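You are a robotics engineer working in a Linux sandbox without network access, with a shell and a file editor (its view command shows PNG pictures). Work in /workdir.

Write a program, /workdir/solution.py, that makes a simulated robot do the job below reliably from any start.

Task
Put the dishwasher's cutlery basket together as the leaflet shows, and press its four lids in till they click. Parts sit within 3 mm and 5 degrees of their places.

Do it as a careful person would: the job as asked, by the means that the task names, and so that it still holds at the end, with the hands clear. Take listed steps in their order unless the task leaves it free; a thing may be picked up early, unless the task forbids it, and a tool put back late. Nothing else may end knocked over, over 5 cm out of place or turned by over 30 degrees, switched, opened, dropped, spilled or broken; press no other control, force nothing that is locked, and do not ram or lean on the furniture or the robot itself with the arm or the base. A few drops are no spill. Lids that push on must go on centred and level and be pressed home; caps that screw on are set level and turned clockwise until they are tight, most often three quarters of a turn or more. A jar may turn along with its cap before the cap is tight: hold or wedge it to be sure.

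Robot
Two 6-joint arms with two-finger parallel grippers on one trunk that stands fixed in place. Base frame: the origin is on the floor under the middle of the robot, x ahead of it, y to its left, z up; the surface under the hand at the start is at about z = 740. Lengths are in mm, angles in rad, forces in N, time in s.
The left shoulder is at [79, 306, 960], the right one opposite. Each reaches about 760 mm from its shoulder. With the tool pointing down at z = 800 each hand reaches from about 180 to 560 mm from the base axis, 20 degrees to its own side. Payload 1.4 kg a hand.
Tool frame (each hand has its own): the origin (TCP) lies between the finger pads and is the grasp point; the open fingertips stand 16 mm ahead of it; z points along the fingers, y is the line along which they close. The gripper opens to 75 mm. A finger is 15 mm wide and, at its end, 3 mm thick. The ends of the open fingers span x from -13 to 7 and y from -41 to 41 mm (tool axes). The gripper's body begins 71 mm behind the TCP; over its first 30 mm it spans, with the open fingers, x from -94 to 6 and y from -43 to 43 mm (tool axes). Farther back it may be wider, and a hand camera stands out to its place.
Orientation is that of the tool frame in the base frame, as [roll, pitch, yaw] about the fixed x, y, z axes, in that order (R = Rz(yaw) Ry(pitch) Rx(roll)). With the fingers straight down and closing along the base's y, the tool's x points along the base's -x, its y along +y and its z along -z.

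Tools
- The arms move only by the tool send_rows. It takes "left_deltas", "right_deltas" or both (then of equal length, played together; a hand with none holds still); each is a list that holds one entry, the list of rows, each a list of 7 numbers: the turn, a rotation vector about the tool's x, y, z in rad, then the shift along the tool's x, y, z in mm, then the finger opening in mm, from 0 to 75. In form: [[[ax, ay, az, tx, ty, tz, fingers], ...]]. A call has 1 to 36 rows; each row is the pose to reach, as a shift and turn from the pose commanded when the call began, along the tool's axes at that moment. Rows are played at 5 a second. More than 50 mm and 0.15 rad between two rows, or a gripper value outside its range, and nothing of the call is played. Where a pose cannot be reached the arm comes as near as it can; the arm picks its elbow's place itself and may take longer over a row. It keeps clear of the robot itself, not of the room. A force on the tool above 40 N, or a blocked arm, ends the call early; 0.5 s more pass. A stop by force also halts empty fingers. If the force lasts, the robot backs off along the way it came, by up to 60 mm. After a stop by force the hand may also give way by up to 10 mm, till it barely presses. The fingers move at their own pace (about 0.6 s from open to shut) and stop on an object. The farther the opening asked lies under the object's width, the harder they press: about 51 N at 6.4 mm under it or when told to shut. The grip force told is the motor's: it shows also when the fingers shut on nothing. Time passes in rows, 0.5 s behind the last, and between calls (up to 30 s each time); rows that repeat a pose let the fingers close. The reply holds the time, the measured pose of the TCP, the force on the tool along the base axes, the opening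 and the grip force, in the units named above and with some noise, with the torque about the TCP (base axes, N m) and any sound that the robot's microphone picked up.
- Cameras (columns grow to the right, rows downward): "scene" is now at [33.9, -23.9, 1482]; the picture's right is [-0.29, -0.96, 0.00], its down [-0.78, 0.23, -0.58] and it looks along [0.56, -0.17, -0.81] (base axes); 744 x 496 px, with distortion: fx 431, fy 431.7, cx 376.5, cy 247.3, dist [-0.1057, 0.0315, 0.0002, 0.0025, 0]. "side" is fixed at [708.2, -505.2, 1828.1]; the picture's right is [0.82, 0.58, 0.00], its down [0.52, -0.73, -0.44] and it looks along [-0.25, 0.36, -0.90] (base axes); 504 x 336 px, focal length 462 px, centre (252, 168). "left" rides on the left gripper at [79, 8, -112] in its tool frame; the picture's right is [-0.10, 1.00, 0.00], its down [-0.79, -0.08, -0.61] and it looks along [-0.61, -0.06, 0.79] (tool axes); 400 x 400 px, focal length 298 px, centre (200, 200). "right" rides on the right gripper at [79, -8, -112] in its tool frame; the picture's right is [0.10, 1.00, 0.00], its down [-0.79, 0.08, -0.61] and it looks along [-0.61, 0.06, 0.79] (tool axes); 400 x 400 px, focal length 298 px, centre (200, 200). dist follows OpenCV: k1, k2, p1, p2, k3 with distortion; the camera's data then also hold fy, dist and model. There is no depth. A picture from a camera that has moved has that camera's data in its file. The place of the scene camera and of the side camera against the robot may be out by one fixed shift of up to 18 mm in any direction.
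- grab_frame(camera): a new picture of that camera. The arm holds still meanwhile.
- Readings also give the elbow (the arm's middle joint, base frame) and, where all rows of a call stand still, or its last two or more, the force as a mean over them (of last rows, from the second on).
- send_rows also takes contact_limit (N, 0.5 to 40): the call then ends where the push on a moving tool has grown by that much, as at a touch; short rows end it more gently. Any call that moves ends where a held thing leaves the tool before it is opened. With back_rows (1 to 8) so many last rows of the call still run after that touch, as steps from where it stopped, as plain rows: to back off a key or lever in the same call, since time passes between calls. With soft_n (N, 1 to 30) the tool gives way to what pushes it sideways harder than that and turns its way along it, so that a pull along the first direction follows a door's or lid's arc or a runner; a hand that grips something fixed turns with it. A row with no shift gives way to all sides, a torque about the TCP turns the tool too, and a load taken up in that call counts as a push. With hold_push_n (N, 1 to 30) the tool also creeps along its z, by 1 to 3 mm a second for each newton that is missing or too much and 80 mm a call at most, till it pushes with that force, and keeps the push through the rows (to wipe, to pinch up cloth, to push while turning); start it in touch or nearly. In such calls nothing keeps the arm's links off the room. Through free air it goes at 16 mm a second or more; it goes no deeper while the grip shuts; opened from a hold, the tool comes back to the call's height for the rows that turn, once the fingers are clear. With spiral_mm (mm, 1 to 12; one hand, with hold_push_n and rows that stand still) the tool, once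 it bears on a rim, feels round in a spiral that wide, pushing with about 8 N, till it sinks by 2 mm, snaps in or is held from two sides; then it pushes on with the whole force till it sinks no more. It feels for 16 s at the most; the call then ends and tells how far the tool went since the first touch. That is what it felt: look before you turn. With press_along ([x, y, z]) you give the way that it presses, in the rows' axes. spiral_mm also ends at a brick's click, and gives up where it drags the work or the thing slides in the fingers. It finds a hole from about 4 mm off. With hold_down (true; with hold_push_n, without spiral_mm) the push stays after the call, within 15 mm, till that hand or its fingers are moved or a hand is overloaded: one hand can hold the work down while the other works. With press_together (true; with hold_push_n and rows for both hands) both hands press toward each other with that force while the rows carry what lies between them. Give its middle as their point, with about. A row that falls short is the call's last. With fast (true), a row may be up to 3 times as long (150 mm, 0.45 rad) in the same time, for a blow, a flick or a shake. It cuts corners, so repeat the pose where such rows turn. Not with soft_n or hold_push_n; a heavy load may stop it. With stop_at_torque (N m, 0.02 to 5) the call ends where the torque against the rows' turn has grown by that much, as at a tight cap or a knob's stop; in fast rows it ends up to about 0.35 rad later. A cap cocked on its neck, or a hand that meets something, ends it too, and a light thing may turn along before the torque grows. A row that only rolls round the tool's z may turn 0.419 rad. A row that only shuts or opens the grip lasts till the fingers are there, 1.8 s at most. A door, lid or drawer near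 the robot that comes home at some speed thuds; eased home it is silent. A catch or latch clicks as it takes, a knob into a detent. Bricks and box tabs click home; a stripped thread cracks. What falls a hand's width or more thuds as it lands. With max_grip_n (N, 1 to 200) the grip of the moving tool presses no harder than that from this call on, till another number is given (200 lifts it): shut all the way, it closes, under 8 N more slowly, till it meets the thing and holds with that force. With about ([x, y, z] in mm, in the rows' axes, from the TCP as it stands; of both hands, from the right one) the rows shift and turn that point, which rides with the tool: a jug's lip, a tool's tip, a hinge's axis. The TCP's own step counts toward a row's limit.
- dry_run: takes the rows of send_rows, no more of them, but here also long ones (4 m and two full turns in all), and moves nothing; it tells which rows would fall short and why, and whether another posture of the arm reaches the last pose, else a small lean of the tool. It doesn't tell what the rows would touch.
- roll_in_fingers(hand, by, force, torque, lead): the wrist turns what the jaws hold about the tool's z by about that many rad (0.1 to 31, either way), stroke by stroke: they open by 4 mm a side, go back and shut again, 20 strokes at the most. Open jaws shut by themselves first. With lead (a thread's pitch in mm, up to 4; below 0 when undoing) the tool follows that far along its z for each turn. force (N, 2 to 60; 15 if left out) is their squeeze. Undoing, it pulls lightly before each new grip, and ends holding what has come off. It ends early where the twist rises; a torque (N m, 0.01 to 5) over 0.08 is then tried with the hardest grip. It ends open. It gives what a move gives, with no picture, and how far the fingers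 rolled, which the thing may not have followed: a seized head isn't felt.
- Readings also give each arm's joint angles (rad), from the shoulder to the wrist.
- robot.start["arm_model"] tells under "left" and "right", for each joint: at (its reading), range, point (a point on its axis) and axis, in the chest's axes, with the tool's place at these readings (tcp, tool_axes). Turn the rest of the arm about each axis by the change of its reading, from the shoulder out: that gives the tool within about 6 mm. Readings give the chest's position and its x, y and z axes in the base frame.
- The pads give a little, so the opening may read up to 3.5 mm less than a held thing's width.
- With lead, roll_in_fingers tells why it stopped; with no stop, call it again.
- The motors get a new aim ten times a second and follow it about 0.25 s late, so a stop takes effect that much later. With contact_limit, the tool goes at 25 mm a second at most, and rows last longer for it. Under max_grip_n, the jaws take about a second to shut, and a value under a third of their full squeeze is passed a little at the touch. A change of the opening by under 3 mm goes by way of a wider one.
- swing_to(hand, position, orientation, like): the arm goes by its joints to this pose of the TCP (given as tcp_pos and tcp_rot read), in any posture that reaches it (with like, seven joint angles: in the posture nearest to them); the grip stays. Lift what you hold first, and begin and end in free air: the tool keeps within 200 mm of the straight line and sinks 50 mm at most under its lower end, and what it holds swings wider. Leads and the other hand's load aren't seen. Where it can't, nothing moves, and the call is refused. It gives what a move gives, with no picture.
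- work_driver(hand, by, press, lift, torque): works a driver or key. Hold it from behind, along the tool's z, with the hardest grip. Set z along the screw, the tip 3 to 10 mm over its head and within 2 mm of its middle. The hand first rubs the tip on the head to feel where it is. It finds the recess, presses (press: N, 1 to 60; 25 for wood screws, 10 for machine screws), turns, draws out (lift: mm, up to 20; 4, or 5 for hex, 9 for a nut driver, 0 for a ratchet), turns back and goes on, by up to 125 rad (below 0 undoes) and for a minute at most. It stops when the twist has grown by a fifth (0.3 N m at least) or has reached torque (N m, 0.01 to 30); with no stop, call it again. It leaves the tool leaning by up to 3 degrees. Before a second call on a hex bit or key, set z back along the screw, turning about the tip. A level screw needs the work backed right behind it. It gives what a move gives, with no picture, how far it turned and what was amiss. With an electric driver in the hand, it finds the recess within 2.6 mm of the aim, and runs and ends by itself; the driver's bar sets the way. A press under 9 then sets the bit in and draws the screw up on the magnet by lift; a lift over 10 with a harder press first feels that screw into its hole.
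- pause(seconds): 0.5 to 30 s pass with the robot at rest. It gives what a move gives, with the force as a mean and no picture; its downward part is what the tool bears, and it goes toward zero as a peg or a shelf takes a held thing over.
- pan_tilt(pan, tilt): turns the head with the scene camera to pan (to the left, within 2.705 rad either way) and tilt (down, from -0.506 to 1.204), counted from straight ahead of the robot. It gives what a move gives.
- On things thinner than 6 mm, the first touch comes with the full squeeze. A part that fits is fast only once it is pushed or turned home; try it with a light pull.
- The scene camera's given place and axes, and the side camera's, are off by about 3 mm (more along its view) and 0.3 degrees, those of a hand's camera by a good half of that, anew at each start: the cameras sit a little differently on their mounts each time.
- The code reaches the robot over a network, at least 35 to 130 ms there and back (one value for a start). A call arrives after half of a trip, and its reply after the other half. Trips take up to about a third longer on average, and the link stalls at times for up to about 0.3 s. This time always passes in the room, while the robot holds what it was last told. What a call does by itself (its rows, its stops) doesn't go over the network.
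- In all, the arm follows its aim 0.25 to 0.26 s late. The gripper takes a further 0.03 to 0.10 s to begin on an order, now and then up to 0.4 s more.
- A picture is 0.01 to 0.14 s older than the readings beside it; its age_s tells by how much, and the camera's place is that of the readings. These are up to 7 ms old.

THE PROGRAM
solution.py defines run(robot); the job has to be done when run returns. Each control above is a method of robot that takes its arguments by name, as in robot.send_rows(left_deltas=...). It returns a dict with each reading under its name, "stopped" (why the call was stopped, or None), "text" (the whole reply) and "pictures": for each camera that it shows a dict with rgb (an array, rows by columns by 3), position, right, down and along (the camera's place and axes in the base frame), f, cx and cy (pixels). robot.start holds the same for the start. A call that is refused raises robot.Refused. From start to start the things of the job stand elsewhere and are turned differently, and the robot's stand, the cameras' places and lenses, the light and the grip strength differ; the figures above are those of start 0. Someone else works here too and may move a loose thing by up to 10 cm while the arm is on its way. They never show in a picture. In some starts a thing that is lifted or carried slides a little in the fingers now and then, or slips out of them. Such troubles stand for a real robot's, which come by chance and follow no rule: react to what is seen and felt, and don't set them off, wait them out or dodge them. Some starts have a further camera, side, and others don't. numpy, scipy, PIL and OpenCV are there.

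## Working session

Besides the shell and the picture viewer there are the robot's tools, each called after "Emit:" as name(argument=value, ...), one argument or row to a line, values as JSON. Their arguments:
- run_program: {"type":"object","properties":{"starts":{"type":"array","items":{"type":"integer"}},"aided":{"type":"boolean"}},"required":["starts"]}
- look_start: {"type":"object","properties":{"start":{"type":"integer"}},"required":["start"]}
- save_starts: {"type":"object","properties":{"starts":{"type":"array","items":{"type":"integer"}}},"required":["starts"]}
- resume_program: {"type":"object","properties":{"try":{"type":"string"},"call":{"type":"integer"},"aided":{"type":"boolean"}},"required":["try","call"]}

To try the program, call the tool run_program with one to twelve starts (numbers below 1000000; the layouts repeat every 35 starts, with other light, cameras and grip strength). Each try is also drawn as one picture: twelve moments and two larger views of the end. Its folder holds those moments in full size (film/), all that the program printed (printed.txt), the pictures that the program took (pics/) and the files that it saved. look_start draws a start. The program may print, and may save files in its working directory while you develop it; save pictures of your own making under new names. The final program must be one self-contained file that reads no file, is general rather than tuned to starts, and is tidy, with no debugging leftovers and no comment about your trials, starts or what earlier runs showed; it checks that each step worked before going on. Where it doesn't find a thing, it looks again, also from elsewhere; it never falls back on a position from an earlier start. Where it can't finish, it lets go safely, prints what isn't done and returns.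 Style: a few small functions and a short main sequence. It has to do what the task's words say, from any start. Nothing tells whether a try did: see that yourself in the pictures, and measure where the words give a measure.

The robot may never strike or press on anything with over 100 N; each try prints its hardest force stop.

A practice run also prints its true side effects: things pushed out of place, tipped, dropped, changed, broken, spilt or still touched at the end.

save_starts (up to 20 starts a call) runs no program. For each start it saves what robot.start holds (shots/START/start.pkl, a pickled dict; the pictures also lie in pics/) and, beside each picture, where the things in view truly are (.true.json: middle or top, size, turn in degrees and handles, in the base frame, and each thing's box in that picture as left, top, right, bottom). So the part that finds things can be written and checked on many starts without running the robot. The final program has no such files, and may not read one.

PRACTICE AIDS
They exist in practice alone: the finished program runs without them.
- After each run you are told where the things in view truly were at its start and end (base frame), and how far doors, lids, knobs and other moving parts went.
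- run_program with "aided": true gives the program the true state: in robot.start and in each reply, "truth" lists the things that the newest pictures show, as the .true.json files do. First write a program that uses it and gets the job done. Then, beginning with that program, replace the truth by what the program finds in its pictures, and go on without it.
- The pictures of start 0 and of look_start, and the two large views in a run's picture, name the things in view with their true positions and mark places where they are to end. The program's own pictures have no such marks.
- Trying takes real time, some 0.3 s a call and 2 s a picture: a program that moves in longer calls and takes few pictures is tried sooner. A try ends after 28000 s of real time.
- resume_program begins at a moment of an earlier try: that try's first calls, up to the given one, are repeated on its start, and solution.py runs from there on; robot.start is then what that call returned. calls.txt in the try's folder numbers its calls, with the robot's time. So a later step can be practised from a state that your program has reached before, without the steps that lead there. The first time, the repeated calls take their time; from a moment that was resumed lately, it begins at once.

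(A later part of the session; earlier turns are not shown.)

```bash
cd /workdir && cat src/a_geometry.py src/b_parts.py src/c_vision.py
```

```text
import collections
import contextlib
import functools
import itertools
import re

import cv2
import numpy as np
from scipy.linalg import block_diag
from scipy.ndimage import gaussian_filter1d, maximum_filter
from scipy.spatial.transform import Rotation

TABLE = 740.0
DEG = np.pi / 180


# ---------------------------------------------------------------- poses (4 x 4 matrices, singly or stacked)

def shift(x=0.0, y=0.0, z=0.0):
    T = np.tile(np.eye(4), np.broadcast(x, y, z).shape + (1, 1))
    T[..., 0, 3], T[..., 1, 3], T[..., 2, 3] = x, y, z
    return T


def turn(axis, angle):
    i, j = ('xyz'.index(axis) + 1) % 3, ('xyz'.index(axis) + 2) % 3
    T = np.tile(np.eye(4), np.shape(angle) + (1, 1))
    T[..., i, i], T[..., i, j], T[..., j, i], T[..., j, j] = np.cos(angle), -np.sin(angle), np.sin(angle), np.cos(angle)
    return T


def twist(x):
    T = shift(*np.moveaxis(np.asarray(x)[..., 3:], -1, 0))
    T[..., :3, :3] = Rotation.from_rotvec(np.asarray(x)[..., :3]).as_matrix()
    return T


def untwist(T):
    return np.concatenate([Rotation.from_matrix(T[..., :3, :3]).as_rotvec(), T[..., :3, 3]], -1)


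def inv(T):
    return np.linalg.inv(T)


def apply(T, points):
    return np.asarray(points, float) @ np.swapaxes(T[..., :3, :3], -1, -2) + (T[..., None, :3, 3] if T.ndim > 2 else T[:3, 3])


def upright(T):
    """The pose on the table that is nearest to T."""
    return shift(*T[:2, 3], TABLE) @ turn('z', np.arctan2(T[1, 0], T[0, 0]))


def downward(heading, lean):
    """Tool axes with the fingers down, the hand facing along heading and the tips leaning forward."""
    return turn('z', heading) @ turn('y', np.pi - np.asarray(lean))


# ---------------------------------------------------------------- arm kinematics

UPPER, FORE, CRANK, WRIST = 264.0, 252.2, 0.24, 74.0
FLANGE = shift(44, 0, 166.3)
STIFFNESS = np.array([80, 80, 80, 10, 10, 10])  # N m per rad
LOW, HIGH = np.array([-2.5, -1.53, 0.3, -1.536, -1.536, -2.059]), np.array([2.5, 2.06, 3.05, 1.536, 1.536, 2.059])


def forward(q):
    """Tool pose, seen from the shoulder, at joint angles q."""
    q = np.moveaxis(q, -1, 0)
    return (turn('z', q[0]) @ shift(x=20) @ turn('y', q[1]) @ shift(z=UPPER) @ turn('y', q[2] - CRANK) @ shift(z=FORE)
            @ turn('y', q[3] + CRANK) @ shift(z=WRIST) @ turn('x', q[4]) @ turn('z', q[5]) @ FLANGE)


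def backward(T):
    """Joint angles for a tool pose seen from the shoulder, and the room (rad) left to the nearest limit."""
    wrist = T @ inv(FLANGE)
    pan = np.arctan2(wrist[..., 1, 3], wrist[..., 0, 3])
    M = turn('z', -pan) @ wrist
    pitch = np.arctan2(M[..., 0, 2], M[..., 2, 2]) % (2 * np.pi)
    out, up = M[..., 0, 3] - 20 - WRIST * np.sin(pitch), M[..., 2, 3] - WRIST * np.cos(pitch)
    cosine = (out ** 2 + up ** 2 - UPPER ** 2 - FORE ** 2) / (2 * UPPER * FORE)
    bend = np.arccos(np.clip(cosine, -1, 1))
    lift = np.arctan2(out, up) - np.arctan2(FORE * np.sin(bend), UPPER + FORE * np.cos(bend))
    q = np.stack([pan, lift, bend + CRANK, pitch - lift - bend - CRANK, -np.arcsin(np.clip(M[..., 1, 2], -1, 1)),
                  np.arctan2(M[..., 1, 0], M[..., 1, 1])], -1)
    return q, np.minimum(np.minimum(q - LOW, HIGH - q).min(-1), 0.995 - cosine)


# ---------------------------------------------------------------- the parts, built of boxes about the middle of their underside

def box(x, y, z):
    return np.sort(np.array([x, y, z], float).T, axis=0)


def lattice(x, y, z, cells, bar=2.6, frame=4.0):
    whole, bars = box(x, y, z), []
    for axis in np.flatnonzero(cells):
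        lo, hi = whole[:, axis]
        middles = np.linspace(lo + frame, hi - frame, cells[axis] + 1)[1:-1]
        for span in [(lo, lo + frame), (hi - frame, hi)] + [(m - bar / 2, m + bar / 2) for m in middles]:
            bars.append(whole.copy())
            bars[-1][:, axis] = span
    return bars


def mirrored(boxes, *axes):
    for axis in axes:
        boxes = boxes + [np.sort(b * (1 - 2 * np.eye(3)[axis]), axis=0) for b in boxes]
    return boxes


def pinch(x, y, z, heading, leans):
    """Tool poses with the fingertips at a point of a part."""
    return shift(x, y, z) @ downward(heading * DEG, np.array(leans) * DEG) @ shift(z=-16)


def both_ways(poses):
    """Every part looks the same when turned half round."""
    return (np.asarray(poses)[..., None, :, :] @ turn('z', np.array([0, np.pi]))).reshape(-1, 4, 4)


class Kind:
    """Fine boxes for seeing, coarse ones for keeping clear, ways to hold it, and the seats that it offers."""

    def __init__(self, name, boxes, solids, grips=(), width=0.0, seats=()):
        self.name, self.boxes, self.solids, self.grips = name, boxes, solids, np.array(grips)
        self.width, self.seats = width, seats
        self.half = np.max(solids, (0, 1)) * (1, 1, 0)


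PLATE = (-1.5, 1.5)
DIVIDER = Kind('divider',
               lattice((-51.5, 51.5), PLATE, (0, 41), (10, 0, 3)) + mirrored(lattice((2.5, 51.5), PLATE, (41, 83), (4, 0, 4)), 0),
               [box((-51.5, 51.5), PLATE, (0, 83))], pinch(-24, 0, 66, 0, range(5, 31, 5)), 3)
HANDLE = Kind('handle',
              lattice((-97.5, 97.5), PLATE, (43, 92), (20, 0, 4)) + [box((-39, 39), (-4.5, 4.5), (122, 133.5))]
              + mirrored(lattice((2.5, 46.75), PLATE, (0, 43), (4, 0, 4)) + lattice((51.75, 97.5), PLATE, (0, 43), (4, 0, 4))
                         + [box((28, 36), PLATE, (92, 122))], 0),
              [box((-97.5, 97.5), PLATE, (0, 92)), box((-39, 39), (-5, 5), (92, 134))], pinch(-77, 0, 76, 0, (20, 25, 30)), 3)
LID = Kind('lid', lattice((-45.5, 45.5), (-24.4, 24.4), (0, 8), (6, 1, 0)) + [box((-3.25, 3.25), (-12, 12), (8, 22))]
           + mirrored([box((-45.5, 45.5), (5.45, 8.2), (1.4, 6.6))], 1),
           [box((-45.5, 45.5), (-24.5, 24.5), (0, 8)), box((-3.25, 3.25), (-12, 12), (8, 22))],
           [*pinch(0, 6, 11.5, 90, (5, 13, 21)), *pinch(0, -6, 11.5, 90, (22, 30))], 6.5)
RACK = Kind('rack', [box((-40, 40), (-62, 62), (0, 6))] + mirrored([box((-40, 40), y, (6, 22)) for y in ((2, 38), (42, 62))], 1),
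            [box((-40, 40), (-62, 62), (0, 22))], seats=[(DIVIDER, shift(0, y, 6)) for y in (-40, 0, 40)])
STAND = Kind('stand', [box((-80, 80), (-22, 22), (0, 6))] + mirrored([box((-80, 80), (2, 22), (6, 22))], 1),
             [box((-80, 80), (-22, 22), (0, 22))], seats=[(HANDLE, shift(z=6))])
BASKET = Kind('basket',
              lattice((-101, 101), (-55, 55), (0, 3), (24, 13, 0))
              + mirrored(lattice((-101, 101), (52.5, 55), (3, 83), (20, 0, 7)) + [box((-101, 101), (52.5, 55), (83, 95))], 1)
              + mirrored(lattice((98.5, 101), (-52.5, 52.5), (3, 83), (0, 10, 7)) + [box((98.5, 101), (-55, 55), (83, 95))], 0)
              + mirrored([box((2.1, 4.6), (48, 52.5), (3, 92)), box((44.65, 47.15), (48, 52.5), (3, 83)),
                          box((51.35, 53.85), (48, 52.5), (3, 83)), box((94, 98.5), (2.1, 4.6), (3, 83)),
                          box((4.6, 20), (48.5, 52.5), (82, 86)), box((94.5, 98.5), (20, 52.5), (82, 86))], 0, 1),
              mirrored([box((-101, 101), (52.5, 55), (0, 95)), box((98.5, 101), (-55, 55), (0, 95))], 0, 1),
              [grip for side in (-1, 1) for at in ((-74, side * 53.75, 83, 0), (side * 99.75, -14, 87, 90))
               for grip in pinch(*at, (10, 20, 30))], 2.5,
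              [(DIVIDER, shift(x, 0, 3) @ turn('z', np.pi / 2)) for x in (-49.25, 0, 49.25)] + [(HANDLE, shift(z=3))]
              + [(LID, shift(x, y, 87)) for x in (-51.5, 51.5) for y in (-27, 27)])


STEP, PIECE = 1.5, 20.0


class Shape:
    """A kind with some of its seats filled: its boxes, and points along their edges, grouped in short pieces."""

    def __init__(self, kind, filled):
        bodies = [(kind, np.eye(4))] + [kind.seats[i] for i in filled]
        self.boxes, self.solids = (np.vstack([np.sort(apply(T, getattr(k, name)), axis=1) for k, T in bodies]) for name in ('boxes', 'solids'))
        self.points = np.vstack([apply(T, edges(k)[0]) for k, T in bodies])
        self.tangent, self.u, self.v = np.concatenate([edges(k)[1] @ T[:3, :3].T for k, T in bodies], 1)
        self.piece = np.concatenate([edges(k)[2] * 9 + i for i, (k, _) in enumerate(bodies)])
        self.long = np.bincount(self.piece)[self.piece] * STEP > .88 * PIECE
        self.skin = np.vstack([edge_points(b, 8.0)[:, :3] for b in self.solids])


@functools.cache
def edges(kind):
    """Points on a kind's outer edges; the edge's direction and its faces' normals at each; the piece that it belongs to."""
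    rows = np.unique(np.vstack([edge_points(b, STEP) for b in kind.boxes]), axis=0)
    tangent, u, v = (np.eye(3)[(rows[:, 3].astype(int) + i) % 3] for i in range(3))
    u, v, keep = u * rows[:, 4:5], v * rows[:, 5:6], np.ones(len(rows), bool)
    for probe in rows[:, :3] + .1 * np.array([u + v, u - v, v - u]):
        for b in kind.boxes:
            keep &= ~((probe > b[0]) & (probe < b[1])).all(1)
    key = np.c_[np.where(tangent > 0, np.round(rows[:, :3] / PIECE), rows[:, :3]), rows[:, 3:]][keep]
    return rows[keep, :3], np.array([tangent, u, v])[:, keep], np.unique(key, axis=0, return_inverse=True)[1].ravel()


def edge_points(b, step):
    """Rows of x, y, z, the edge's axis and the outward signs of its two faces."""
    rows = []
    for axis, side_j, side_k in itertools.product(range(3), (0, 1), (0, 1)):
        j, k = (axis + 1) % 3, (axis + 2) % 3
        ticks = (np.arange(np.ceil(b[0, axis] / step - .3), np.floor(b[1, axis] / step - .7) + 1) + .5) * step
        rows.append(np.tile([0., 0, 0, axis, 2 * side_j - 1, 2 * side_k - 1], (len(ticks), 1)))
        rows[-1][:, axis], rows[-1][:, j], rows[-1][:, k] = ticks, b[side_j, j], b[side_k, k]
    return np.vstack(rows)


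@functools.cache
def shape_of(kind, filled=frozenset()):
    return Shape(kind, filled)


def finger(opening, side):
    """Points on the four long edges of a finger, in the tool frame."""
    return np.array([(x, side * (opening / 2 + y), 16 - h) for h in range(0, 76, 5) for x in (5, -3 - 1.1 * h) for y in (0, 3 + .3 * h)])


@functools.cache
def hand(opening):
    bodies = (box((-94, 6), (-43, 43), (-101, -71)), box((65, 108), (-25, 25), (-140, -106)), box((-84, -4), (-40, 40), (-200, -150)))
    return np.vstack([finger(opening, 1), finger(opening, -1)] + [edge_points(b, 14.0)[:, :3] for b in bodies])


def gap(points, boxes):
    """The least distance from a set of points (or from each of several sets) to some boxes."""
    points = points[..., None, :]
    return np.sqrt(((points - np.clip(points, boxes[:, 0], boxes[:, 1])) ** 2).sum(-1).min((-1, -2)))


# ---------------------------------------------------------------- seeing: the parts' edges are fitted to the hand cameras' pictures

def hidden(boxes, eye, points):
    slope = (1 / (points - eye + 1e-9)).astype(np.float32)
    corners = (boxes - eye).astype(np.float32)
    enter = np.zeros((len(points), len(boxes)), np.float32)
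    leave = np.ones_like(enter)
    for axis in range(3):
        a, b = np.outer(slope[:, axis], corners[:, 0, axis]), np.outer(slope[:, axis], corners[:, 1, axis])
        enter, leave = np.maximum(enter, np.minimum(a, b)), np.minimum(leave, np.maximum(a, b))
    return (enter < leave).any(1)


class View:
    """A hand camera's picture, with the arm's joint readings at that time. All poses here are in that hand's tool frame."""

    def __init__(self, picture, arm):
        self.rgb, self.arm, self.q, self.mount = picture['rgb'], arm, arm.q, arm.mount
        self.focal, self.centre = picture['f'], np.array([picture['cx'], picture['cy']]) - .5
        light = np.log(self.rgb.astype(np.float32) + 15)
        grey = cv2.GaussianBlur(light.mean(2), (0, 0), .6)
        tint = cv2.GaussianBlur(light[..., 0] - light[..., 2], (0, 0), .8) * 1.5
        slope = np.dstack([cv2.Sobel(plane, cv2.CV_32F, dx, 1 - dx, ksize=1) for plane in (grey, tint) for dx in (1, 0)])
        energy = cv2.GaussianBlur((slope ** 2).sum(2), (0, 0), 2.5)
        self.free = np.ones(grey.shape, np.uint8)
        self.free[int(self.project([[6, 0, -62]])[0, 1]):] = 0
        for side in (-1, 1):
            cv2.fillConvexPoly(self.free, cv2.convexHull(self.project(finger(arm.width, side)).astype(np.int32)), 0)
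        self.free = cv2.erode(self.free, np.ones((7, 7), np.uint8), borderValue=0)
        self.slope = slope / np.sqrt(energy + .03 ** 2)[..., None] * self.free[..., None]
        blue = cv2.morphologyEx(cv2.GaussianBlur(-tint, (0, 0), 1), cv2.MORPH_CLOSE, np.ones((13, 13), np.uint8))
        self.grey, self.busy = grey, np.clip(np.log(cv2.erode(energy, np.ones((7, 7), np.uint8)) / .11 ** 2 + 1e-9), -1, 1)
        self.blue = np.minimum(np.clip((blue - .2) / .15, -1, 1), 2 * cv2.GaussianBlur(self.busy, (0, 0), 3) + 1)

    def tool(self, x=None):
        return self.arm.pose(x, self.q)

    def relative(self, thing):
        """A thing's pose in this view, as a function of the belief."""
        return lambda x: inv(self.tool(x)) @ thing.pose(x)

    def share(self, thing):
        """How much of a thing lies within the picture."""
        return self.sees(apply(inv(self.tool()) @ thing.pose(), thing.shape.skin)).mean()

    def project(self, points):
        local = apply(inv(self.mount), points)
        return local[..., :2] / np.maximum(local[..., 2:], 1) * self.focal + self.centre

    def sees(self, points):
        pixel = np.clip(np.round(self.project(points)), 0, np.array(self.free.shape[::-1]) - 1).astype(int)
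        return self.free[pixel[..., 1], pixel[..., 0]] > 0

    def visible(self, shape, T, others=()):
        """Which edge points show, with other (shape, pose) pairs in the way."""
        eye = self.mount[:3, 3]
        to_eye = apply(inv(T), eye) - shape.points
        points = apply(T, shape.points + .05 * (shape.u + shape.v))
        shown = (((to_eye * shape.u).sum(1) > 0) | ((to_eye * shape.v).sum(1) > 0)) & self.sees(points)
        for body, place in [*others, (shape, T)]:
            local_eye, local = apply(inv(place), eye), apply(inv(place), points)
            behind = shown & hidden(np.array([[body.boxes.min((0, 1)), body.boxes.max((0, 1))]]), local_eye, local)
            shown[behind] = ~hidden(body.boxes, local_eye, local[behind])
        return np.flatnonzero(shown)

    def profiles(self, shape, T, shown, reach):
        """Per piece of edge: contrast against sideways offset, that offset's rate with the pose, and a weight."""
        shown = shown[np.argsort(shape.piece[shown], kind='stable')]
        points = shape.points[shown]
        pixel = self.project(apply(T, points))
        along = (self.project(apply(T, points + .1 * shape.tangent[shown])) - pixel) * 10 * STEP
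        length = np.linalg.norm(along, axis=1) + 1e-9
        normal = (along[:, ::-1] * [-1, 1] / length[:, None]).astype(np.float32)
        rate = ((self.project(apply(T @ twist(np.eye(6) * 1e-4), points)) - pixel) * normal).sum(2).T * 1e4
        offsets = np.arange(-reach, reach + .1, .5, dtype=np.float32)
        found = cv2.remap(self.slope, pixel[:, None].astype(np.float32) + offsets[:, None] * normal[:, None], None, cv2.INTER_LINEAR)
        across = found[..., 0::2] * normal[:, None, :1] + found[..., 1::2] * normal[:, None, 1:]
        starts = np.flatnonzero(np.diff(shape.piece[shown], prepend=-1))
        share = (length / np.repeat(np.add.reduceat(length, starts), np.diff(starts, append=len(length)))).astype(np.float32)
        strength = np.minimum((np.add.reduceat(across * share[:, None, None], starts) ** 2).sum(2), 2)
        strength -= gaussian_filter1d(strength, 8, axis=1, mode='reflect')
        cell = tuple(np.clip(pixel[:, ::-1], 0, np.array(self.free.shape) - 1).astype(int).T)
        crowd = np.zeros(self.free.shape, np.float32)
        np.add.at(crowd, cell, length)
        weight = np.add.reduceat(length / np.maximum(cv2.GaussianBlur(crowd, (0, 0), 2)[cell] * 5, 1), starts) / 30
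        return strength, np.add.reduceat(rate * share[:, None], starts), weight


def climb(profiles, spread, start, x, blurs, keep):
    """Lets a swarm of pose changes x climb the edge profiles; gives the best distinct ones with their scores."""
    strength, rate, weight = profiles
    rate, weight = (rate @ spread).astype(np.float32), weight.astype(np.float32)
    reach, base = (strength.shape[1] - 1) / 4, np.arange(len(weight), dtype=np.int32) * strength.shape[1]

    def judge(x):
        at = np.clip(2 * (x.astype(np.float32) @ rate.T + reach), 0, 4 * reach - .01)
        index = at.astype(np.int32)
        at -= index
        index += base
        value = (smooth[index] * (1 - at) + smooth[index + 1] * at) @ weight - .5 * ((x + start) ** 2).sum(1)
        return value, ((slope[index] * (1 - at) + slope[index + 1] * at) * weight) @ rate - (x + start)

    for blur in blurs:
        smooth = gaussian_filter1d(strength, 2 * blur + .1, axis=1, mode='constant')
        slope = np.gradient(smooth, .5, axis=1)
        curve = np.abs(np.gradient(slope, .5, axis=1)).mean(1) @ weight / weight.sum()
        smooth, slope = smooth.ravel(), slope.ravel()
        solve, gain = inv((rate.T * weight) @ rate * curve + np.eye(6)), np.ones((len(x), 1))
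        score, uphill = judge(x)
        for _ in range(7):
            trial = x + gain * (uphill @ solve)
            new_score, new_uphill = judge(trial)
            better = (new_score > score)[:, None]
            x, uphill, gain = np.where(better, trial, x), np.where(better, new_uphill, uphill), gain * np.where(better, 1.5, .3)
            score = np.maximum(score, new_score)
        best = np.argsort(-score)[:max(len(x) // 2, keep)]
        x, score = x[best], score[best]
    picks = []
    for i in range(len(x)):
        if len(picks) < keep and (np.abs((x[picks] - x[i]) @ rate.T).mean(1) > .7).all():
            picks.append(i)
    return start + x[picks], score[picks]


def fingertip_offset(views):
    """By how many pixels the shut fingertips stand off their place in some views."""
    grey, shifts = np.max([view.grey for view in views], 0), np.mgrid[-12:12:.25, -12:12:.25].reshape(2, -1).T

    def light(out):
        outline = [(5.7, side * (1.5 + .2 * h + out), 16 - h) for side in (-1, 1) for h in range(1, 21)]
        outline += [(5.7 + out, y, 16 + out) for y in np.linspace(-1, 1, 12)]
        return cv2.remap(grey, (views[0].project(outline) + shifts[:, None]).astype(np.float32), None, cv2.INTER_CUBIC).sum(1)
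    return shifts[np.argmax(light(.4) - light(-.4))]


Fit = collections.namedtuple('Fit', 'pose score quality noise')


def fit(view, shape, guess, cov, others=(), seed=0):
    """The pose near guess (whose error has covariance cov) at which the shape's edges best match the picture."""
    spread, random, zero = np.linalg.cholesky(cov), np.random.default_rng(seed), np.zeros(6)

    def polish(x, shown, size, count):
        profiles = view.profiles(shape, guess @ twist(spread @ x), shown, 10)
        rate = profiles[1] @ spread
        steps = random.normal(size=(count, 6)) @ np.linalg.cholesky(inv(rate.T @ rate / len(rate) * 6 / size ** 2 + np.eye(6))).T
        steps[0] = 0
        xs, scores = climb(profiles, spread, x, steps, (.6, .3, 0), 1)
        return scores[0], xs[0], profiles

    shown, starts = view.visible(shape, guess, others), [zero]
    outline = shown[shape.long[shown]]
    if len(outline) > 20:
        scatter = np.median(np.linalg.norm(view.profiles(shape, guess, outline, 1)[1] @ spread, axis=1))
        profiles = view.profiles(shape, guess, outline, int(np.clip(3 * scatter + 5, 8, 60)))
        for blurs in ((3, 1.5, .7), (1.5, .7)):
            starts += list(climb(profiles, spread, zero, random.normal(size=(300, 6)), blurs, 3)[0])
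    if len(shown) > 20:
        x = max((polish(x, shown, 3, 60) for x in starts), key=lambda result: result[0])[1]
        shown = view.visible(shape, guess @ twist(spread @ x), others)
    if len(shown) <= 20:
        return Fit(guess, 0.0, 0.0, cov)
    score, x, (_, rate, weight) = polish(polish(x, shown, 3, 100)[1], shown, .5, 4)
    noise = inv((rate.T * weight) @ rate * min(1, 20 / weight.sum()) + inv(doubt(30, 100)))
    return Fit(guess @ twist(spread @ x), score, score / weight.sum(), noise)


def doubt(degrees, mm, about=(0, 0, 0)):
    """Covariance of a pose that may be turned (about a point) and shifted by so much along each axis."""
    spread = np.diag(np.r_[np.ones(3) * degrees * DEG, np.ones(3) * mm])
    spread[3:, :3] = np.cross(about, spread[:3, :3]).T
    return spread @ spread.T
```

```bash
cd /workdir && cat src/d_arm.py src/e_cell.py
```

```text
# ---------------------------------------------------------------- what is believed about the arms' errors and the things' places

class Belief:
    """A Kalman filter over rows of six numbers: each corrects a pose or an arm's joint readings."""

    def __init__(self):
        self.x, self.cov = np.zeros((0, 6)), np.zeros((0, 0))

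    def add(self, cov):
        self.x, self.cov = np.vstack([self.x, np.zeros(6)]), block_diag(self.cov, cov)
        return len(self.x) - 1

    def loosen(self, row, cov, forget=False):
        span = slice(6 * row, 6 * row + 6)
        if forget:
            self.x[row] = self.cov[span] = self.cov[:, span] = 0
        self.cov[span, span] += cov

    def predict(self, model, x):
        nudged = x + np.eye(x.size).reshape(-1, *x.shape) * 1e-5
        return model(x), untwist(inv(model(x)) @ model(nudged)).T * 1e5

    def absorb(self, model, seen, noise):
        x = self.x
        for _ in range(3):
            pose, rate = self.predict(model, x)
            gain = self.cov @ rate.T @ inv(rate @ self.cov @ rate.T + noise)
            x = self.x + (gain @ (untwist(inv(pose) @ seen) + rate @ (x - self.x).ravel())).reshape(-1, 6)
        cov = self.cov - gain @ rate @ self.cov
        self.x, self.cov = x, (cov + cov.T) / 2


def resting(degrees, mm):
    """The doubt about a thing that stands level on the table."""
    return doubt([.05, .05, degrees], [mm, mm, .1])


class Thing:
    """A thing on the table."""

    def __init__(self, belief, kind, filled):
        self.belief, self.kind, self.filled = belief, kind, frozenset(filled)
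        self.origin, self.row = np.eye(4), belief.add(resting(10, 30))

    def put(self, place, cov):
        self.origin = place
        self.belief.loosen(self.row, cov, forget=True)

    def pose(self, x=None):
        return self.origin @ twist((self.belief.x if x is None else x)[..., self.row, :])

    @property
    def shape(self):
        return shape_of(self.kind, self.filled)


class Load:
    """A part in a hand. Its row of the belief tells how it has slid, in the tool frame."""

    def __init__(self, arm, part, grip, bound_for):
        self.arm, self.part, self.kind, self.shape = arm, part, part.kind, shape_of(part.kind)
        self.origin, self.row, self.bound_for, self.tries = inv(grip), arm.load_row, bound_for, 0
        arm.belief.loosen(self.row, doubt([.4, 1, .4], [.7, .3, .7]), forget=True)

    def pose(self, x=None):
        return self.arm.pose(x) @ twist((self.arm.belief.x if x is None else x)[..., self.row, :]) @ self.origin

    @property
    def grip(self):
        return inv(self.pose()) @ self.arm.pose()


# ---------------------------------------------------------------- an arm

EMPTY = .9  # mm: fingers nearer together than this hold nothing


class Trouble(Exception):
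    pass


def between(a, b, step=8.0):
    """Poses on the straight way from a (left out) to b."""
    way = untwist(inv(a) @ b)
    count = int(max(np.linalg.norm(way[3:]) / step, np.linalg.norm(way[:3]) / step * 200)) + 1
    return a @ twist(np.outer(np.arange(1, count + 1) / count, way))


def apart(a, b):
    """The distance (mm) and the angle (degrees) between two poses."""
    cosine = ((a[..., :3, :3] * b[..., :3, :3]).sum((-1, -2)) - 1) / 2
    return np.linalg.norm((a - b)[..., :3, 3], axis=-1), np.arccos(np.clip(cosine, -1, 1)) / DEG


class Arm:
    def __init__(self, robot, belief, name, side):
        self.robot, self.belief, self.name, self.side = robot, belief, name, side
        self.shoulder = shift(*robot.start['chest position']) @ shift(60, 300 * side)
        self.rows = [belief.add(doubt(.1, 2)), belief.add(np.eye(6) * .035 ** 2), belief.add(doubt(.4, 2.5))]
        self.lag, self.bias = np.array([3.3, 12.5, 7, 5, 6.3, 5]) / 1000, np.array([0, -1, -3, 0, 0, 0]) / 1000
        self.opening, self.clicked, self.load, self.load_row = 75.0, False, None, belief.add(doubt(1, 1))
        self.read(robot.start)
        self.aim = self.q
        picture = robot.start['pictures'][name]
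        self.mount = inv(self.shoulder @ forward(self.q)) @ shift(*picture['position'])
        self.mount[:3, :3] = self.mount[:3, :3] @ Rotation.from_matrix(np.c_[picture['right'], picture['down'], picture['along']]).as_matrix()

    def read(self, reply):
        tool = shift(*reply[self.name + '_tcp_pos'])
        tool[:3, :3] = Rotation.from_euler('xyz', reply[self.name + '_tcp_rot']).as_matrix()
        self.reply, self.q, self.width = reply, backward(inv(self.shoulder) @ tool)[0], reply[self.name + '_grip_width']
        self.clicked |= bool(re.search('heard:.*(snap|click)', reply['text']))

    def pose(self, x=None, q=None):
        """Where the tool truly is at the joint readings q."""
        base, joints, tool = np.moveaxis((self.belief.x if x is None else x)[..., self.rows, :], -2, 0)
        return self.shoulder @ twist(base) @ forward((self.q if q is None else q) + joints) @ twist(tool)

    def solve(self, poses):
        base, joints, tool = self.belief.x[self.rows]
        q, room = backward(inv(self.shoulder @ twist(base)) @ poses @ inv(twist(tool)))
        return q - joints, room

    def send(self, aims):
        """Plays joint aims as rows; tells whether all of them were played."""
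        poses = [self.shoulder @ forward(self.aim)]
        for pose in self.shoulder @ forward(aims):
            mm, degrees = apart(poses[-1], pose)
            poses += list(between(poses[-1], pose, 25)) if mm > 48 or degrees > 8.4 else [pose]
        for first in range(0, len(poses) - 1, 36):
            deltas = untwist(inv(poses[first]) @ np.array(poses[first + 1:first + 37]))
            self.read(self.robot.send_rows(**{self.name + '_deltas': [[[*map(float, row), float(self.opening)] for row in deltas]]}))
            cut_short = bool(self.reply['stopped']) or 'out of reach' in self.reply['text']
            self.aim = self.q if cut_short else aims[-1]
            if self.load and self.width < EMPTY:
                raise Trouble(f'the {self.load.kind.name} slipped out of the {self.name} hand')
            if cut_short:
                return False
        return True

    def follow(self, path, push=None):
        """Follows joint angles, leading each joint by its friction. In free air that lead is learnt; in touch the load is pushed down (N)."""
        path = np.clip(np.vstack([path, path[-1]]), LOW + .03, HIGH - .03)
        self.belief.loosen(self.rows[1], np.eye(6) * (.0005 ** 2 + .004 ** 2 * np.abs(path[-1] - self.q).max()))
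        if push:
            heights = (self.pose(q=self.q + np.eye(7, 6, -1) * 1e-5) @ inv(self.load.grip))[:, 2, 3]
            path = path - (heights[1:] - heights[0]) * 100 * push / STIFFNESS
        steps = np.diff(np.vstack([self.q, path]), axis=0) / .002
        ways = np.array(list(itertools.accumulate(steps, lambda way, step: np.clip(way + step, -1, 1), initial=np.zeros(6)))[1:])
        before = self.q, self.aim  #DBG
        done = self.send(path + self.bias + self.lag * ways)
        JOINTS(self.name, *before, path, ways[-1], self.aim, self.q, push, self.load is not None)  #DBG
        if done and push is None:
            short = np.clip(path[-1] - self.q, -.01, .01) * np.abs(ways[-1])
            self.lag, self.bias = np.clip(self.lag + .1 * short * ways[-1], .002, .02), np.clip(self.bias + .1 * short, -.02, .02)
        return done

    def path(self, poses, step=8.0):
        """Joint angles along straight lines through some poses."""
        path, room = self.solve(np.vstack([between(a, b, step) for a, b in zip(poses, poses[1:])]))
        if room[-1] < 0:
            raise Trouble('a pose is out of reach')
        return path

    def line(self, *goals, step=8.0, push=None):
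        return self.follow(self.path([self.pose(), *goals], step), push)

    def settle(self, goal, mm=1.0, step=8.0):
        for _ in range(3):
            self.line(goal, step=step)
            if apart(self.pose(), goal)[0] < mm:
                break

    def rise(self, mm):
        """Straight up, as far as the arm reaches."""
        path, room = self.solve(between(self.pose(), shift(z=mm) @ self.pose(), 12))
        path = path[np.cumprod(room > .02) > 0]
        if len(path):
            self.follow(path)

    def fingers(self, opening):
        self.opening = opening
        self.send(np.array([self.aim] * 3))

    def align(self, views):
        """Corrects the camera's place on the hand by where the shut fingertips show."""
        self.mount[:3, 3] -= self.mount[:3, :2] @ fingertip_offset(views) * apply(inv(self.mount), (5.7, 0, 16))[2] / views[0].focal

    def look(self):
        return View(self.robot.grab_frame(camera=self.name)['pictures'][self.name], self)


# ---------------------------------------------------------------- the work cell: both arms and the things on the table

BEAM = [box((0, 158), (-450, 450), (TABLE, 862))]
BODY = shape_of(Kind('robot', BEAM, BEAM + mirrored([box((0, 125), (245, 355), (862, 1020))], 1)))
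ROOM = np.vstack([BODY.solids, [box((-2000, 2000), (-2000, 2000), (0, TABLE))]])
WHOLE_HAND = np.array([box((-100, 110), (-50, 50), (-260, 16))])
LIKENESS = {BASKET: .23, RACK: .4, STAND: .33, LID: .42, DIVIDER: .3, HANDLE: .3}


class Cell:
    def __init__(self, robot):
        self.belief, self.things, self.area, self.setbacks = Belief(), [], None, 0
        self.arms = [Arm(robot, self.belief, 'left', 1), Arm(robot, self.belief, 'right', -1)]
        self.missing = [Thing(self.belief, *entry) for entry in [(BASKET, ()), (RACK, (0, 1, 2)), (STAND, (0,))] + [(LID, ())] * 4]

    def all(self, kind):
        return [thing for thing in self.things if thing.kind is kind]

    @property
    def basket(self):
        return self.all(BASKET)[0]

    def other(self, arm):
        return self.arms[1 - self.arms.index(arm)]

    def whim(self, *shape):
        """Random numbers that grow with each setback, so that a plan that failed gives way to others."""
        return self.setbacks * np.random.default_rng(self.setbacks).random(shape)

    def clearance(self, points, but=()):
        return np.min([gap(points, ROOM)] + [gap(apply(inv(t.pose()), points), t.shape.solids) for t in self.things if t not in but], 0)

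    def route(self, arm, pose):
        """Joint angles to a pose, in an arc that clears everything if there is one; and by how much it keeps its distance."""
        goal, room = arm.solve(pose)
        if room < 0:
            raise Trouble('a pose is out of reach')
        other, length = self.other(arm), apart(arm.pose(), pose)[0]
        body = np.vstack([hand(arm.opening)] + ([apply(inv(arm.load.grip), arm.load.shape.skin)] if arm.load else []))
        time = np.linspace(0, 1, int(max(np.abs(goal - arm.q).max() / .085, length / 30)) + 4)
        share, best = time ** 2 * (3 - 2 * time), (None, -np.inf)
        for arc in (0, 0), (.08, 0), (.16, 0), (0, .2), (.25, 0), (0, .4), (.35, 0), (.2, .3), (0, .6), (.5, 0), (.3, .5), (.3, -.3):
            path = np.clip(arm.q + np.outer(share, goal - arm.q) - np.outer(np.sin(np.pi * time), (0, *arc, 0, 0, 0)), LOW, HIGH)
            points = apply(arm.pose(q=path), body)
            gaps = np.minimum(self.clearance(points), gap(apply(inv(other.pose()), points), WHOLE_HAND))
            spare = (gaps - np.minimum(35, np.minimum(gaps[0] + .2 * length * share, gaps[-1] + .2 * length * (1 - share)))).min()
            best = max(best, (path[1:], spare), key=lambda pair: pair[1])
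            if spare > -3:
                break
        return best

    def travel(self, arm, *goals, roughly=False):
        """Goes by the joints to the first goal, and straight on to the others."""
        path, spare = self.route(arm, goals[0])
        if spare < -10:
            arm.rise(60)
            path, spare = self.route(arm, goals[0])
        LOG('travel', arm.name, fmt(goals[0]), 'spare', round(spare, 1))  #DBG
        if not arm.follow(np.vstack([path] + ([arm.path(goals, 15)] if goals[1:] else []))) and not roughly:
            raise Trouble(f'the {arm.name} arm was stopped on its way')

    def park(self, arm):
        home = shift(260, 400 * arm.side, 1000) @ downward(0, 0)
        if apart(arm.pose(), home)[0] > 60:
            self.travel(arm, home)

    def vantage(self, arm, point, distance, facing):
        """An easy and free pose from which the camera sees a point past the fingers, if possible along a given line."""
        point, other = np.asarray(point, float), self.other(arm)
        ahead = np.arctan2(*(point - arm.shoulder[:3, 3])[1::-1])
        swing, lean, far = (grid.ravel() for grid in np.meshgrid(np.arange(-75, 76, 15), np.arange(-10, 46, 5), np.arange(.7, 1.25, .1)))
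        ray = np.array([-.4, 0, .917])
        tools = shift(*point) @ downward(ahead + swing * DEG, lean * DEG) @ shift(*-(arm.mount[:3, 3] + np.outer(far * distance, ray)).T)
        room = arm.solve(tools)[1]
        merit = 2 * np.minimum(room, .2) - np.abs(far - 1) - np.abs(swing) / 400 - np.abs(lean - 10) / 150
        if facing is not None:
            merit += 1.5 * np.abs(tools[:, :3, :3] @ ray @ facing)
        for i in np.argsort(-merit):
            points = apply(tools[i], hand(arm.opening))
            if (room[i] > .05 and points[:, 2].min() > TABLE + 160 and self.clearance(points) > 45
                    and gap(apply(inv(other.pose()), points), WHOLE_HAND) > 60 and self.route(arm, tools[i])[1] > -10):
                return tools[i]

    def glance(self, arm, point, distance, facing=None):
        """A view of a point from a vantage; None if the arm has none."""
        if not arm.load:
            arm.opening = 0.0
        tool = self.vantage(arm, point, distance, facing)
        if tool is not None:
            self.travel(arm, tool, roughly=True)
            return arm.look()

    def match(self, view, thing, seed=0):
        """Fits a thing where it is believed to be."""
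        guess, rate = self.belief.predict(view.relative(thing), self.belief.x)
        bodies = self.things + [arm.load for arm in self.arms if arm.load]
        others = [(body.shape, inv(view.tool()) @ body.pose()) for body in bodies if body is not thing] + [(BODY, inv(view.tool()))]
        found = fit(view, thing.shape, guess, 2 * rate @ self.belief.cov @ rate.T + doubt(.3, 1), others, seed)
        SHOW(self, view.arm, view, thing, found, view.relative(thing))  #DBG
        return found

    def see(self, view, thing, tries=1):
        """Corrects the belief by a view of a thing; tells whether the thing was there."""
        found = max((self.match(view, thing, seed) for seed in range(tries)), key=lambda found: found.score)
        far = apart(view.mount, found.pose)[0] > 330
        there = found.quality > LIKENESS[thing.kind] * (.7 if far else 1) and found.score > 8
        if there:
            self.belief.absorb(view.relative(thing), found.pose, found.noise + doubt(.1, .3))
        return there

    def confirm(self, arm, thing):
        self.belief.loosen(thing.row, resting(2, 6) if thing.kind is LID else resting(.3, .7))
        view = arm.look()
        if not self.see(view, thing, 3 if thing.kind is LID else 1) and not self.see(view, thing, 4):
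            self.lose(thing)
        return view

    def lose(self, thing, why='is not where it was'):
        self.things.remove(thing)
        self.missing.append(thing)
        raise Trouble(f'the {thing.kind.name} {why}')
```

```bash
cd /workdir && cat src/f_find.py src/h_main.py devtools.py exp4.py
```

```text
# ---------------------------------------------------------------- finding the things

BENCH = np.array([(150, -420), (720, 420)])
SWEEPS = [(310, 200), (400, 100), (550, 190), (520, 0)], [(260, 90), (400, 310), (600, 100), (470, 170)]
CELL = 4.0


def evidence(cell, views, kind, spots):
    """For spots on the table: how much the views show blue (for a lid) or an upright lattice there, from -1 to 1."""
    total, count = 0, 0
    for view in views:
        free, to_tool = view.free.astype(np.float32), inv(view.tool())
        for thing in cell.things:
            for solid in thing.shape.solids:
                corners = view.project(apply(to_tool @ thing.pose(), list(itertools.product(*solid.T))))
                cv2.fillConvexPoly(free, cv2.convexHull(corners.astype(np.int32)), 0)
        cue = np.dstack([view.blue if kind is LID else view.busy, free])
        found = np.array([cv2.remap(cue, view.project(apply(to_tool, spots + (0, 0, z))).astype(np.float32), None, cv2.INTER_NEAREST)
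                          for z in ((6,) if kind is LID else (30, 48, 66, 82))])
        weight = found[..., 1].mean(0)
        total, count = total + weight * np.where(found[..., 1] > 0, found[..., 0], 1).min(0), count + weight
    return total / (count + .3)


@functools.cache
def stencils(shape):
    """For a shape turned in steps of 6 degrees: weights that are positive on its walls and negative around it."""
    x, y = np.mgrid[-33:34, -33:34] * CELL
    level = 60 if shape.solids[..., 2].max() > 60 else 4
    solids = shape.solids[shape.solids[:, 1, 2] > level]
    points = apply(turn('z', -np.arange(0, 180, 6) * DEG), np.c_[x.ravel(), y.ravel(), np.full(x.size, level)])[..., None, :]
    on = gap(points, solids) < 2.5
    around = np.abs(gap(points, np.array([[solids.min((0, 1)), solids.max((0, 1))]])) - 16) < 6
    return (on / on.sum(1, keepdims=True) - .6 * around / around.sum(1, keepdims=True)).reshape(-1, *x.shape)


def vacant(cell, place):
    """Whether a place's middle is well off every known thing."""
    return all(gap(apply(inv(t.pose()), [place[:3, 3]]), np.array([[-t.kind.half, t.kind.half]])) > 20 for t in cell.things)


def candidates(cell, views, thing, area, count):
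    """The likeliest places of a thing within an area."""
    x, y = np.meshgrid(*(np.arange(*span, CELL) for span in area.T), indexing='ij')
    seen = evidence(cell, views, thing.kind, np.dstack([x, y, np.full(x.shape, TABLE)]))
    scores = np.array([cv2.filter2D(seen, -1, stencil, borderType=cv2.BORDER_CONSTANT) for stencil in stencils(thing.shape)])
    peaks = (scores == maximum_filter(scores, (5, 7, 7), mode=('wrap', 'nearest', 'nearest'))) & (scores > .35)
    k, i, j = np.argwhere(peaks)[np.argsort(-scores[peaks])].T
    return [place for place in shift(x[i, j], y[i, j], TABLE) @ turn('z', k * 6 * DEG) if vacant(cell, place)][:count]


def locate(cell, views, thing, area):
    """Searches some views for a thing whose place is unknown; tells whether it was found."""
    hits = []
    for place in candidates(cell, views, thing, area, 5 if thing.kind is LID else 8):
        thing.put(place, resting(5, 7))
        nearest = sorted(views, key=lambda view: apart(view.tool(), place)[0] / 2000 - view.share(thing))
        fits = [(cell.match(view, thing), view) for view in nearest[:2] if view.share(thing) > .6]
        fits = [(found.score * found.quality, found, view) for found, view in fits
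                if found.quality > .7 * LIKENESS[thing.kind] and found.score > 6]
        hits += [max(fits, key=lambda hit: hit[0])] if fits else []
    if hits:
        _, found, view = max(hits, key=lambda hit: hit[0])
        thing.put(upright(view.tool() @ found.pose), resting(10, 30))
        cell.belief.absorb(view.relative(thing), found.pose, found.noise + doubt(.3, 1))
        cell.missing.remove(thing)
        cell.things.append(thing)
        LOG('found', thing.kind.name, fmt(thing.pose()), round(found.score), round(found.quality, 2))  #DBG
    return bool(hits)


def study(cell, views, area):
    """Lets the known things in some views correct the belief, and searches each view for missing lids."""
    for view in views:
        cell.belief.loosen(view.arm.rows[1], np.eye(6) * .003 ** 2)
        for thing in cell.things:
            if view.share(thing) > .6:
                cell.see(view, thing, 3)
        all(locate(cell, [view], thing, area) for thing in list(cell.missing) if thing.kind is LID)


def survey(cell):
    """Looks where a lost thing was last seen, then over the whole bench and again from elsewhere, till everything is found."""
    views, rounds = [], [([[(x, y * arm.side) for x, y in sweep] for arm in cell.arms], BENCH) for sweep in SWEEPS]
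    if cell.area is not None:
        last = cell.missing[0].pose()[:2, 3]
        rounds.insert(0, ([[last, last + (-60, 60 * arm.side)] for arm in cell.arms], last + [[-150], [150]]))
    for points, area in rounds:
        for arm, aims in zip(cell.arms, points):
            if not arm.load:
                cell.park(cell.other(arm))
                fresh = [view for aim in aims if (view := cell.glance(arm, (*aim, TABLE), 400))]
                if len(fresh) > 2:
                    arm.align(fresh)
                views += fresh
                study(cell, fresh, area)
        for thing in [thing for thing in cell.missing if thing.kind is not LID]:
            if views and locate(cell, views, thing, area):
                for view in views:
                    if view.share(thing) > .6:
                        cell.see(view, thing)
        if not cell.missing:
            corners = np.vstack([footprint(thing.kind, thing.pose()) for thing in cell.things])[:, :2]
            cell.area = np.array([corners.min(0), corners.max(0)]) if cell.area is None else cell.area
            return
    raise Trouble(f'the {cell.missing[0].kind.name} was not found')


# ---------------------------------------------------------------- the job

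def still_due(cell):
    """The kinds of the parts that the basket still lacks, in the leaflet's order."""
    basket = next(thing for thing in cell.things + cell.missing if thing.kind is BASKET)
    return [kind for index, (kind, _) in enumerate(BASKET.seats) if index not in basket.filled]


def fetch(cell, kind):
    """Takes the next part up, or first brings the basket or a lid to where the arms can work with it."""
    parts, basket = supply(cell, kind), cell.basket.pose()[None]
    if not parts:
        raise Trouble(f'no {kind.name} is left to take')
    present = ease(cell, basket)[0]
    if present < (.055 if cell.basket.filled else .12) and (plan := drag_plan(cell, max(present + .05, .08))):
        return draw_basket(cell, *plan)
    for index in hardest_first(cell, parts):
        if plan := seating_plan(cell, parts, index):
            return take(cell, *plan[:3], index)
        if any(set_aside(cell, lid, basket, [index], True) for lid in cell.all(kind)):
            return
    if not any(set_aside(cell, lid, basket, [index], False) for lid in cell.all(kind)):
        cell.lose(parts[0].thing, 'is out of reach')
    cell.setbacks += 1


def step(cell):
    """Does whatever is due next."""
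    arm = next((arm for arm in cell.arms if arm.load), None)
    if cell.missing:
        survey(cell)
    elif arm is None:
        fetch(cell, still_due(cell)[0])
    elif arm.load.tries < 4 and (seat := seat_for(cell, arm)):
        insert(cell, arm, *seat)
    else:
        put_back(cell, arm)


def back_off(cell):
    """After a mishap: notes what has slipped out, lets go of what is held by mistake and lifts the hands clear."""
    for arm in cell.arms:
        if arm.load and arm.width < EMPTY:
            if arm.load.kind is LID:
                arm.load.part.thing.put(upright(arm.load.pose()), resting(10, 30))
                cell.missing.append(arm.load.part.thing)
            arm.load = None
        if not arm.load and arm.width > EMPTY and not arm.opening:
            arm.fingers(arm.width + 15)
        height = (arm.load or arm).pose()[2, 3] - TABLE
        if height < 150:
            arm.rise(160 - height)


def finish(cell):
    """Leaves both hands empty and clear."""
    for arm in cell.arms:
        with contextlib.suppress(Trouble):
            if arm.load and not cell.missing:
                put_back(cell, arm)
        with contextlib.suppress(Trouble):
            if arm.load:
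                arm.line(shift(z=TABLE + 3 - arm.load.pose()[2, 3]) @ arm.pose(), push=0)
                release(arm)
            cell.park(arm)


def run(robot):
    cell = Cell(robot)
    for _ in range(100):
        if cell.setbacks > 8 or not still_due(cell):
            break
        try:
            step(cell)
        except (Trouble, robot.Refused) as trouble:
            print('trouble:', trouble)
            LOG('TROUBLE', trouble)  #DBG
            cell.setbacks += 1
            with contextlib.suppress(Trouble):
                back_off(cell)
    finish(cell)
    due = still_due(cell)
    print('not put in: ' + ', '.join(kind.name for kind in due) if due else 'the basket is put together')


# appended to development builds only
import pickle,time,traceback
np.set_printoptions(precision=2,suppress=True,linewidth=200)
_T0=time.time();_LOG=[None];_N=[0];_ROBOT=[None];_NC=[0]
def LOG(*a):
    if _LOG[0] is None: _LOG[0]=open('log.txt','w')
    print(f'[{time.time()-_T0:4.0f} c{_NC[0]}]',*a,file=_LOG[0],flush=True)
def fmt(T): return f"{T[:3,3].round(1)} {Rotation.from_matrix(T[:3,:3]).as_euler('xyz',degrees=True).round(1)}"
def draw(v,items,k=2,gain=.7,mask=False,others=()):
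    im=cv2.resize((255*(v.rgb/255.)**gain).astype(np.uint8),None,fx=k,fy=k,interpolation=cv2.INTER_CUBIC)
    if mask:
        m=cv2.resize(v.free,None,fx=k,fy=k,interpolation=cv2.INTER_NEAREST); im[...,0][m==0]=np.minimum(im[...,0][m==0].astype(int)+50,255)
    for i,(sh,T) in enumerate(items):
        uv=((v.project(apply(T,sh.points[v.visible(sh,T,items[:i]+items[i+1:]+list(others))]))+.5)*k).astype(int)
        for dx,dy in itertools.product(range(1+int(k>3)*2),repeat=2): im[np.clip(uv[:,1]+dy-(k>3),0,im.shape[0]-1),np.clip(uv[:,0]+dx-(k>3),0,im.shape[1]-1)]=[(0,255,0),(255,0,0),(255,255,0),(0,255,255),(255,0,255)][i%5]
    return im[:int(305*k)]
def save(f,im): cv2.imwrite(f,im[...,::-1])
def true_pose(t): return shift(*t['centre'][:2],t['foot_top_z'][0])@turn('z',t['yaw']*DEG)
def SHOW(cell,arm,view,thing,found,model):
    _N[0]+=1
    g=model(cell.belief.x)
    LOG(f'  see#{_N[0]}',arm.name,type(thing).__name__,thing.kind.name,'s',round(float(found.score),1),'q',round(float(found.quality),2),'innov',untwist(inv(g)@found.pose)*([57]*3+[1]*3))
    bodies=cell.things+[a.load for a in cell.arms if a.load]
    pickle.dump(dict(rgb=view.rgb,mount=view.mount,focal=view.focal,centre=view.centre,width=arm.width,tool=view.tool(),guess=g,pose=found.pose,kind=thing.kind.name,filled=getattr(thing,'filled',frozenset()),
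        others=[(t.kind.name,getattr(t,'filled',frozenset()),inv(view.tool())@t.pose()) for t in bodies if t is not thing]),open(f's{_N[0]:03d}.pkl','wb'))
class Spy:
    def __init__(s,r): s.r=r;s.start=r.start;s.Refused=r.Refused;s.truth=r.start.get('truth')
    def __getattr__(s,n):
        def f(**k):
            _NC[0]+=1
            r=getattr(s.r,n)(**k)
            if r.get('truth'): s.truth=r['truth']
            ex=[l for l in r['text'].split('\n') if l.strip() and (not l.startswith(('time','left','right','chest','head')) or 'out of reach' in l)]
            if n!='grab_frame' and (ex or r['stopped']): LOG('  !!',r['stopped'],ex)
            return r
        return f
def JOINTS(*a):
    with open('joints.pkl','ab') as f: pickle.dump(a,f)
_run=run
def run(robot):
    try: _run(Spy(robot))
    except Exception as e:
        LOG(traceback.format_exc());print('CRASH',repr(e))
    print(round(time.time()-_T0),'s')
```

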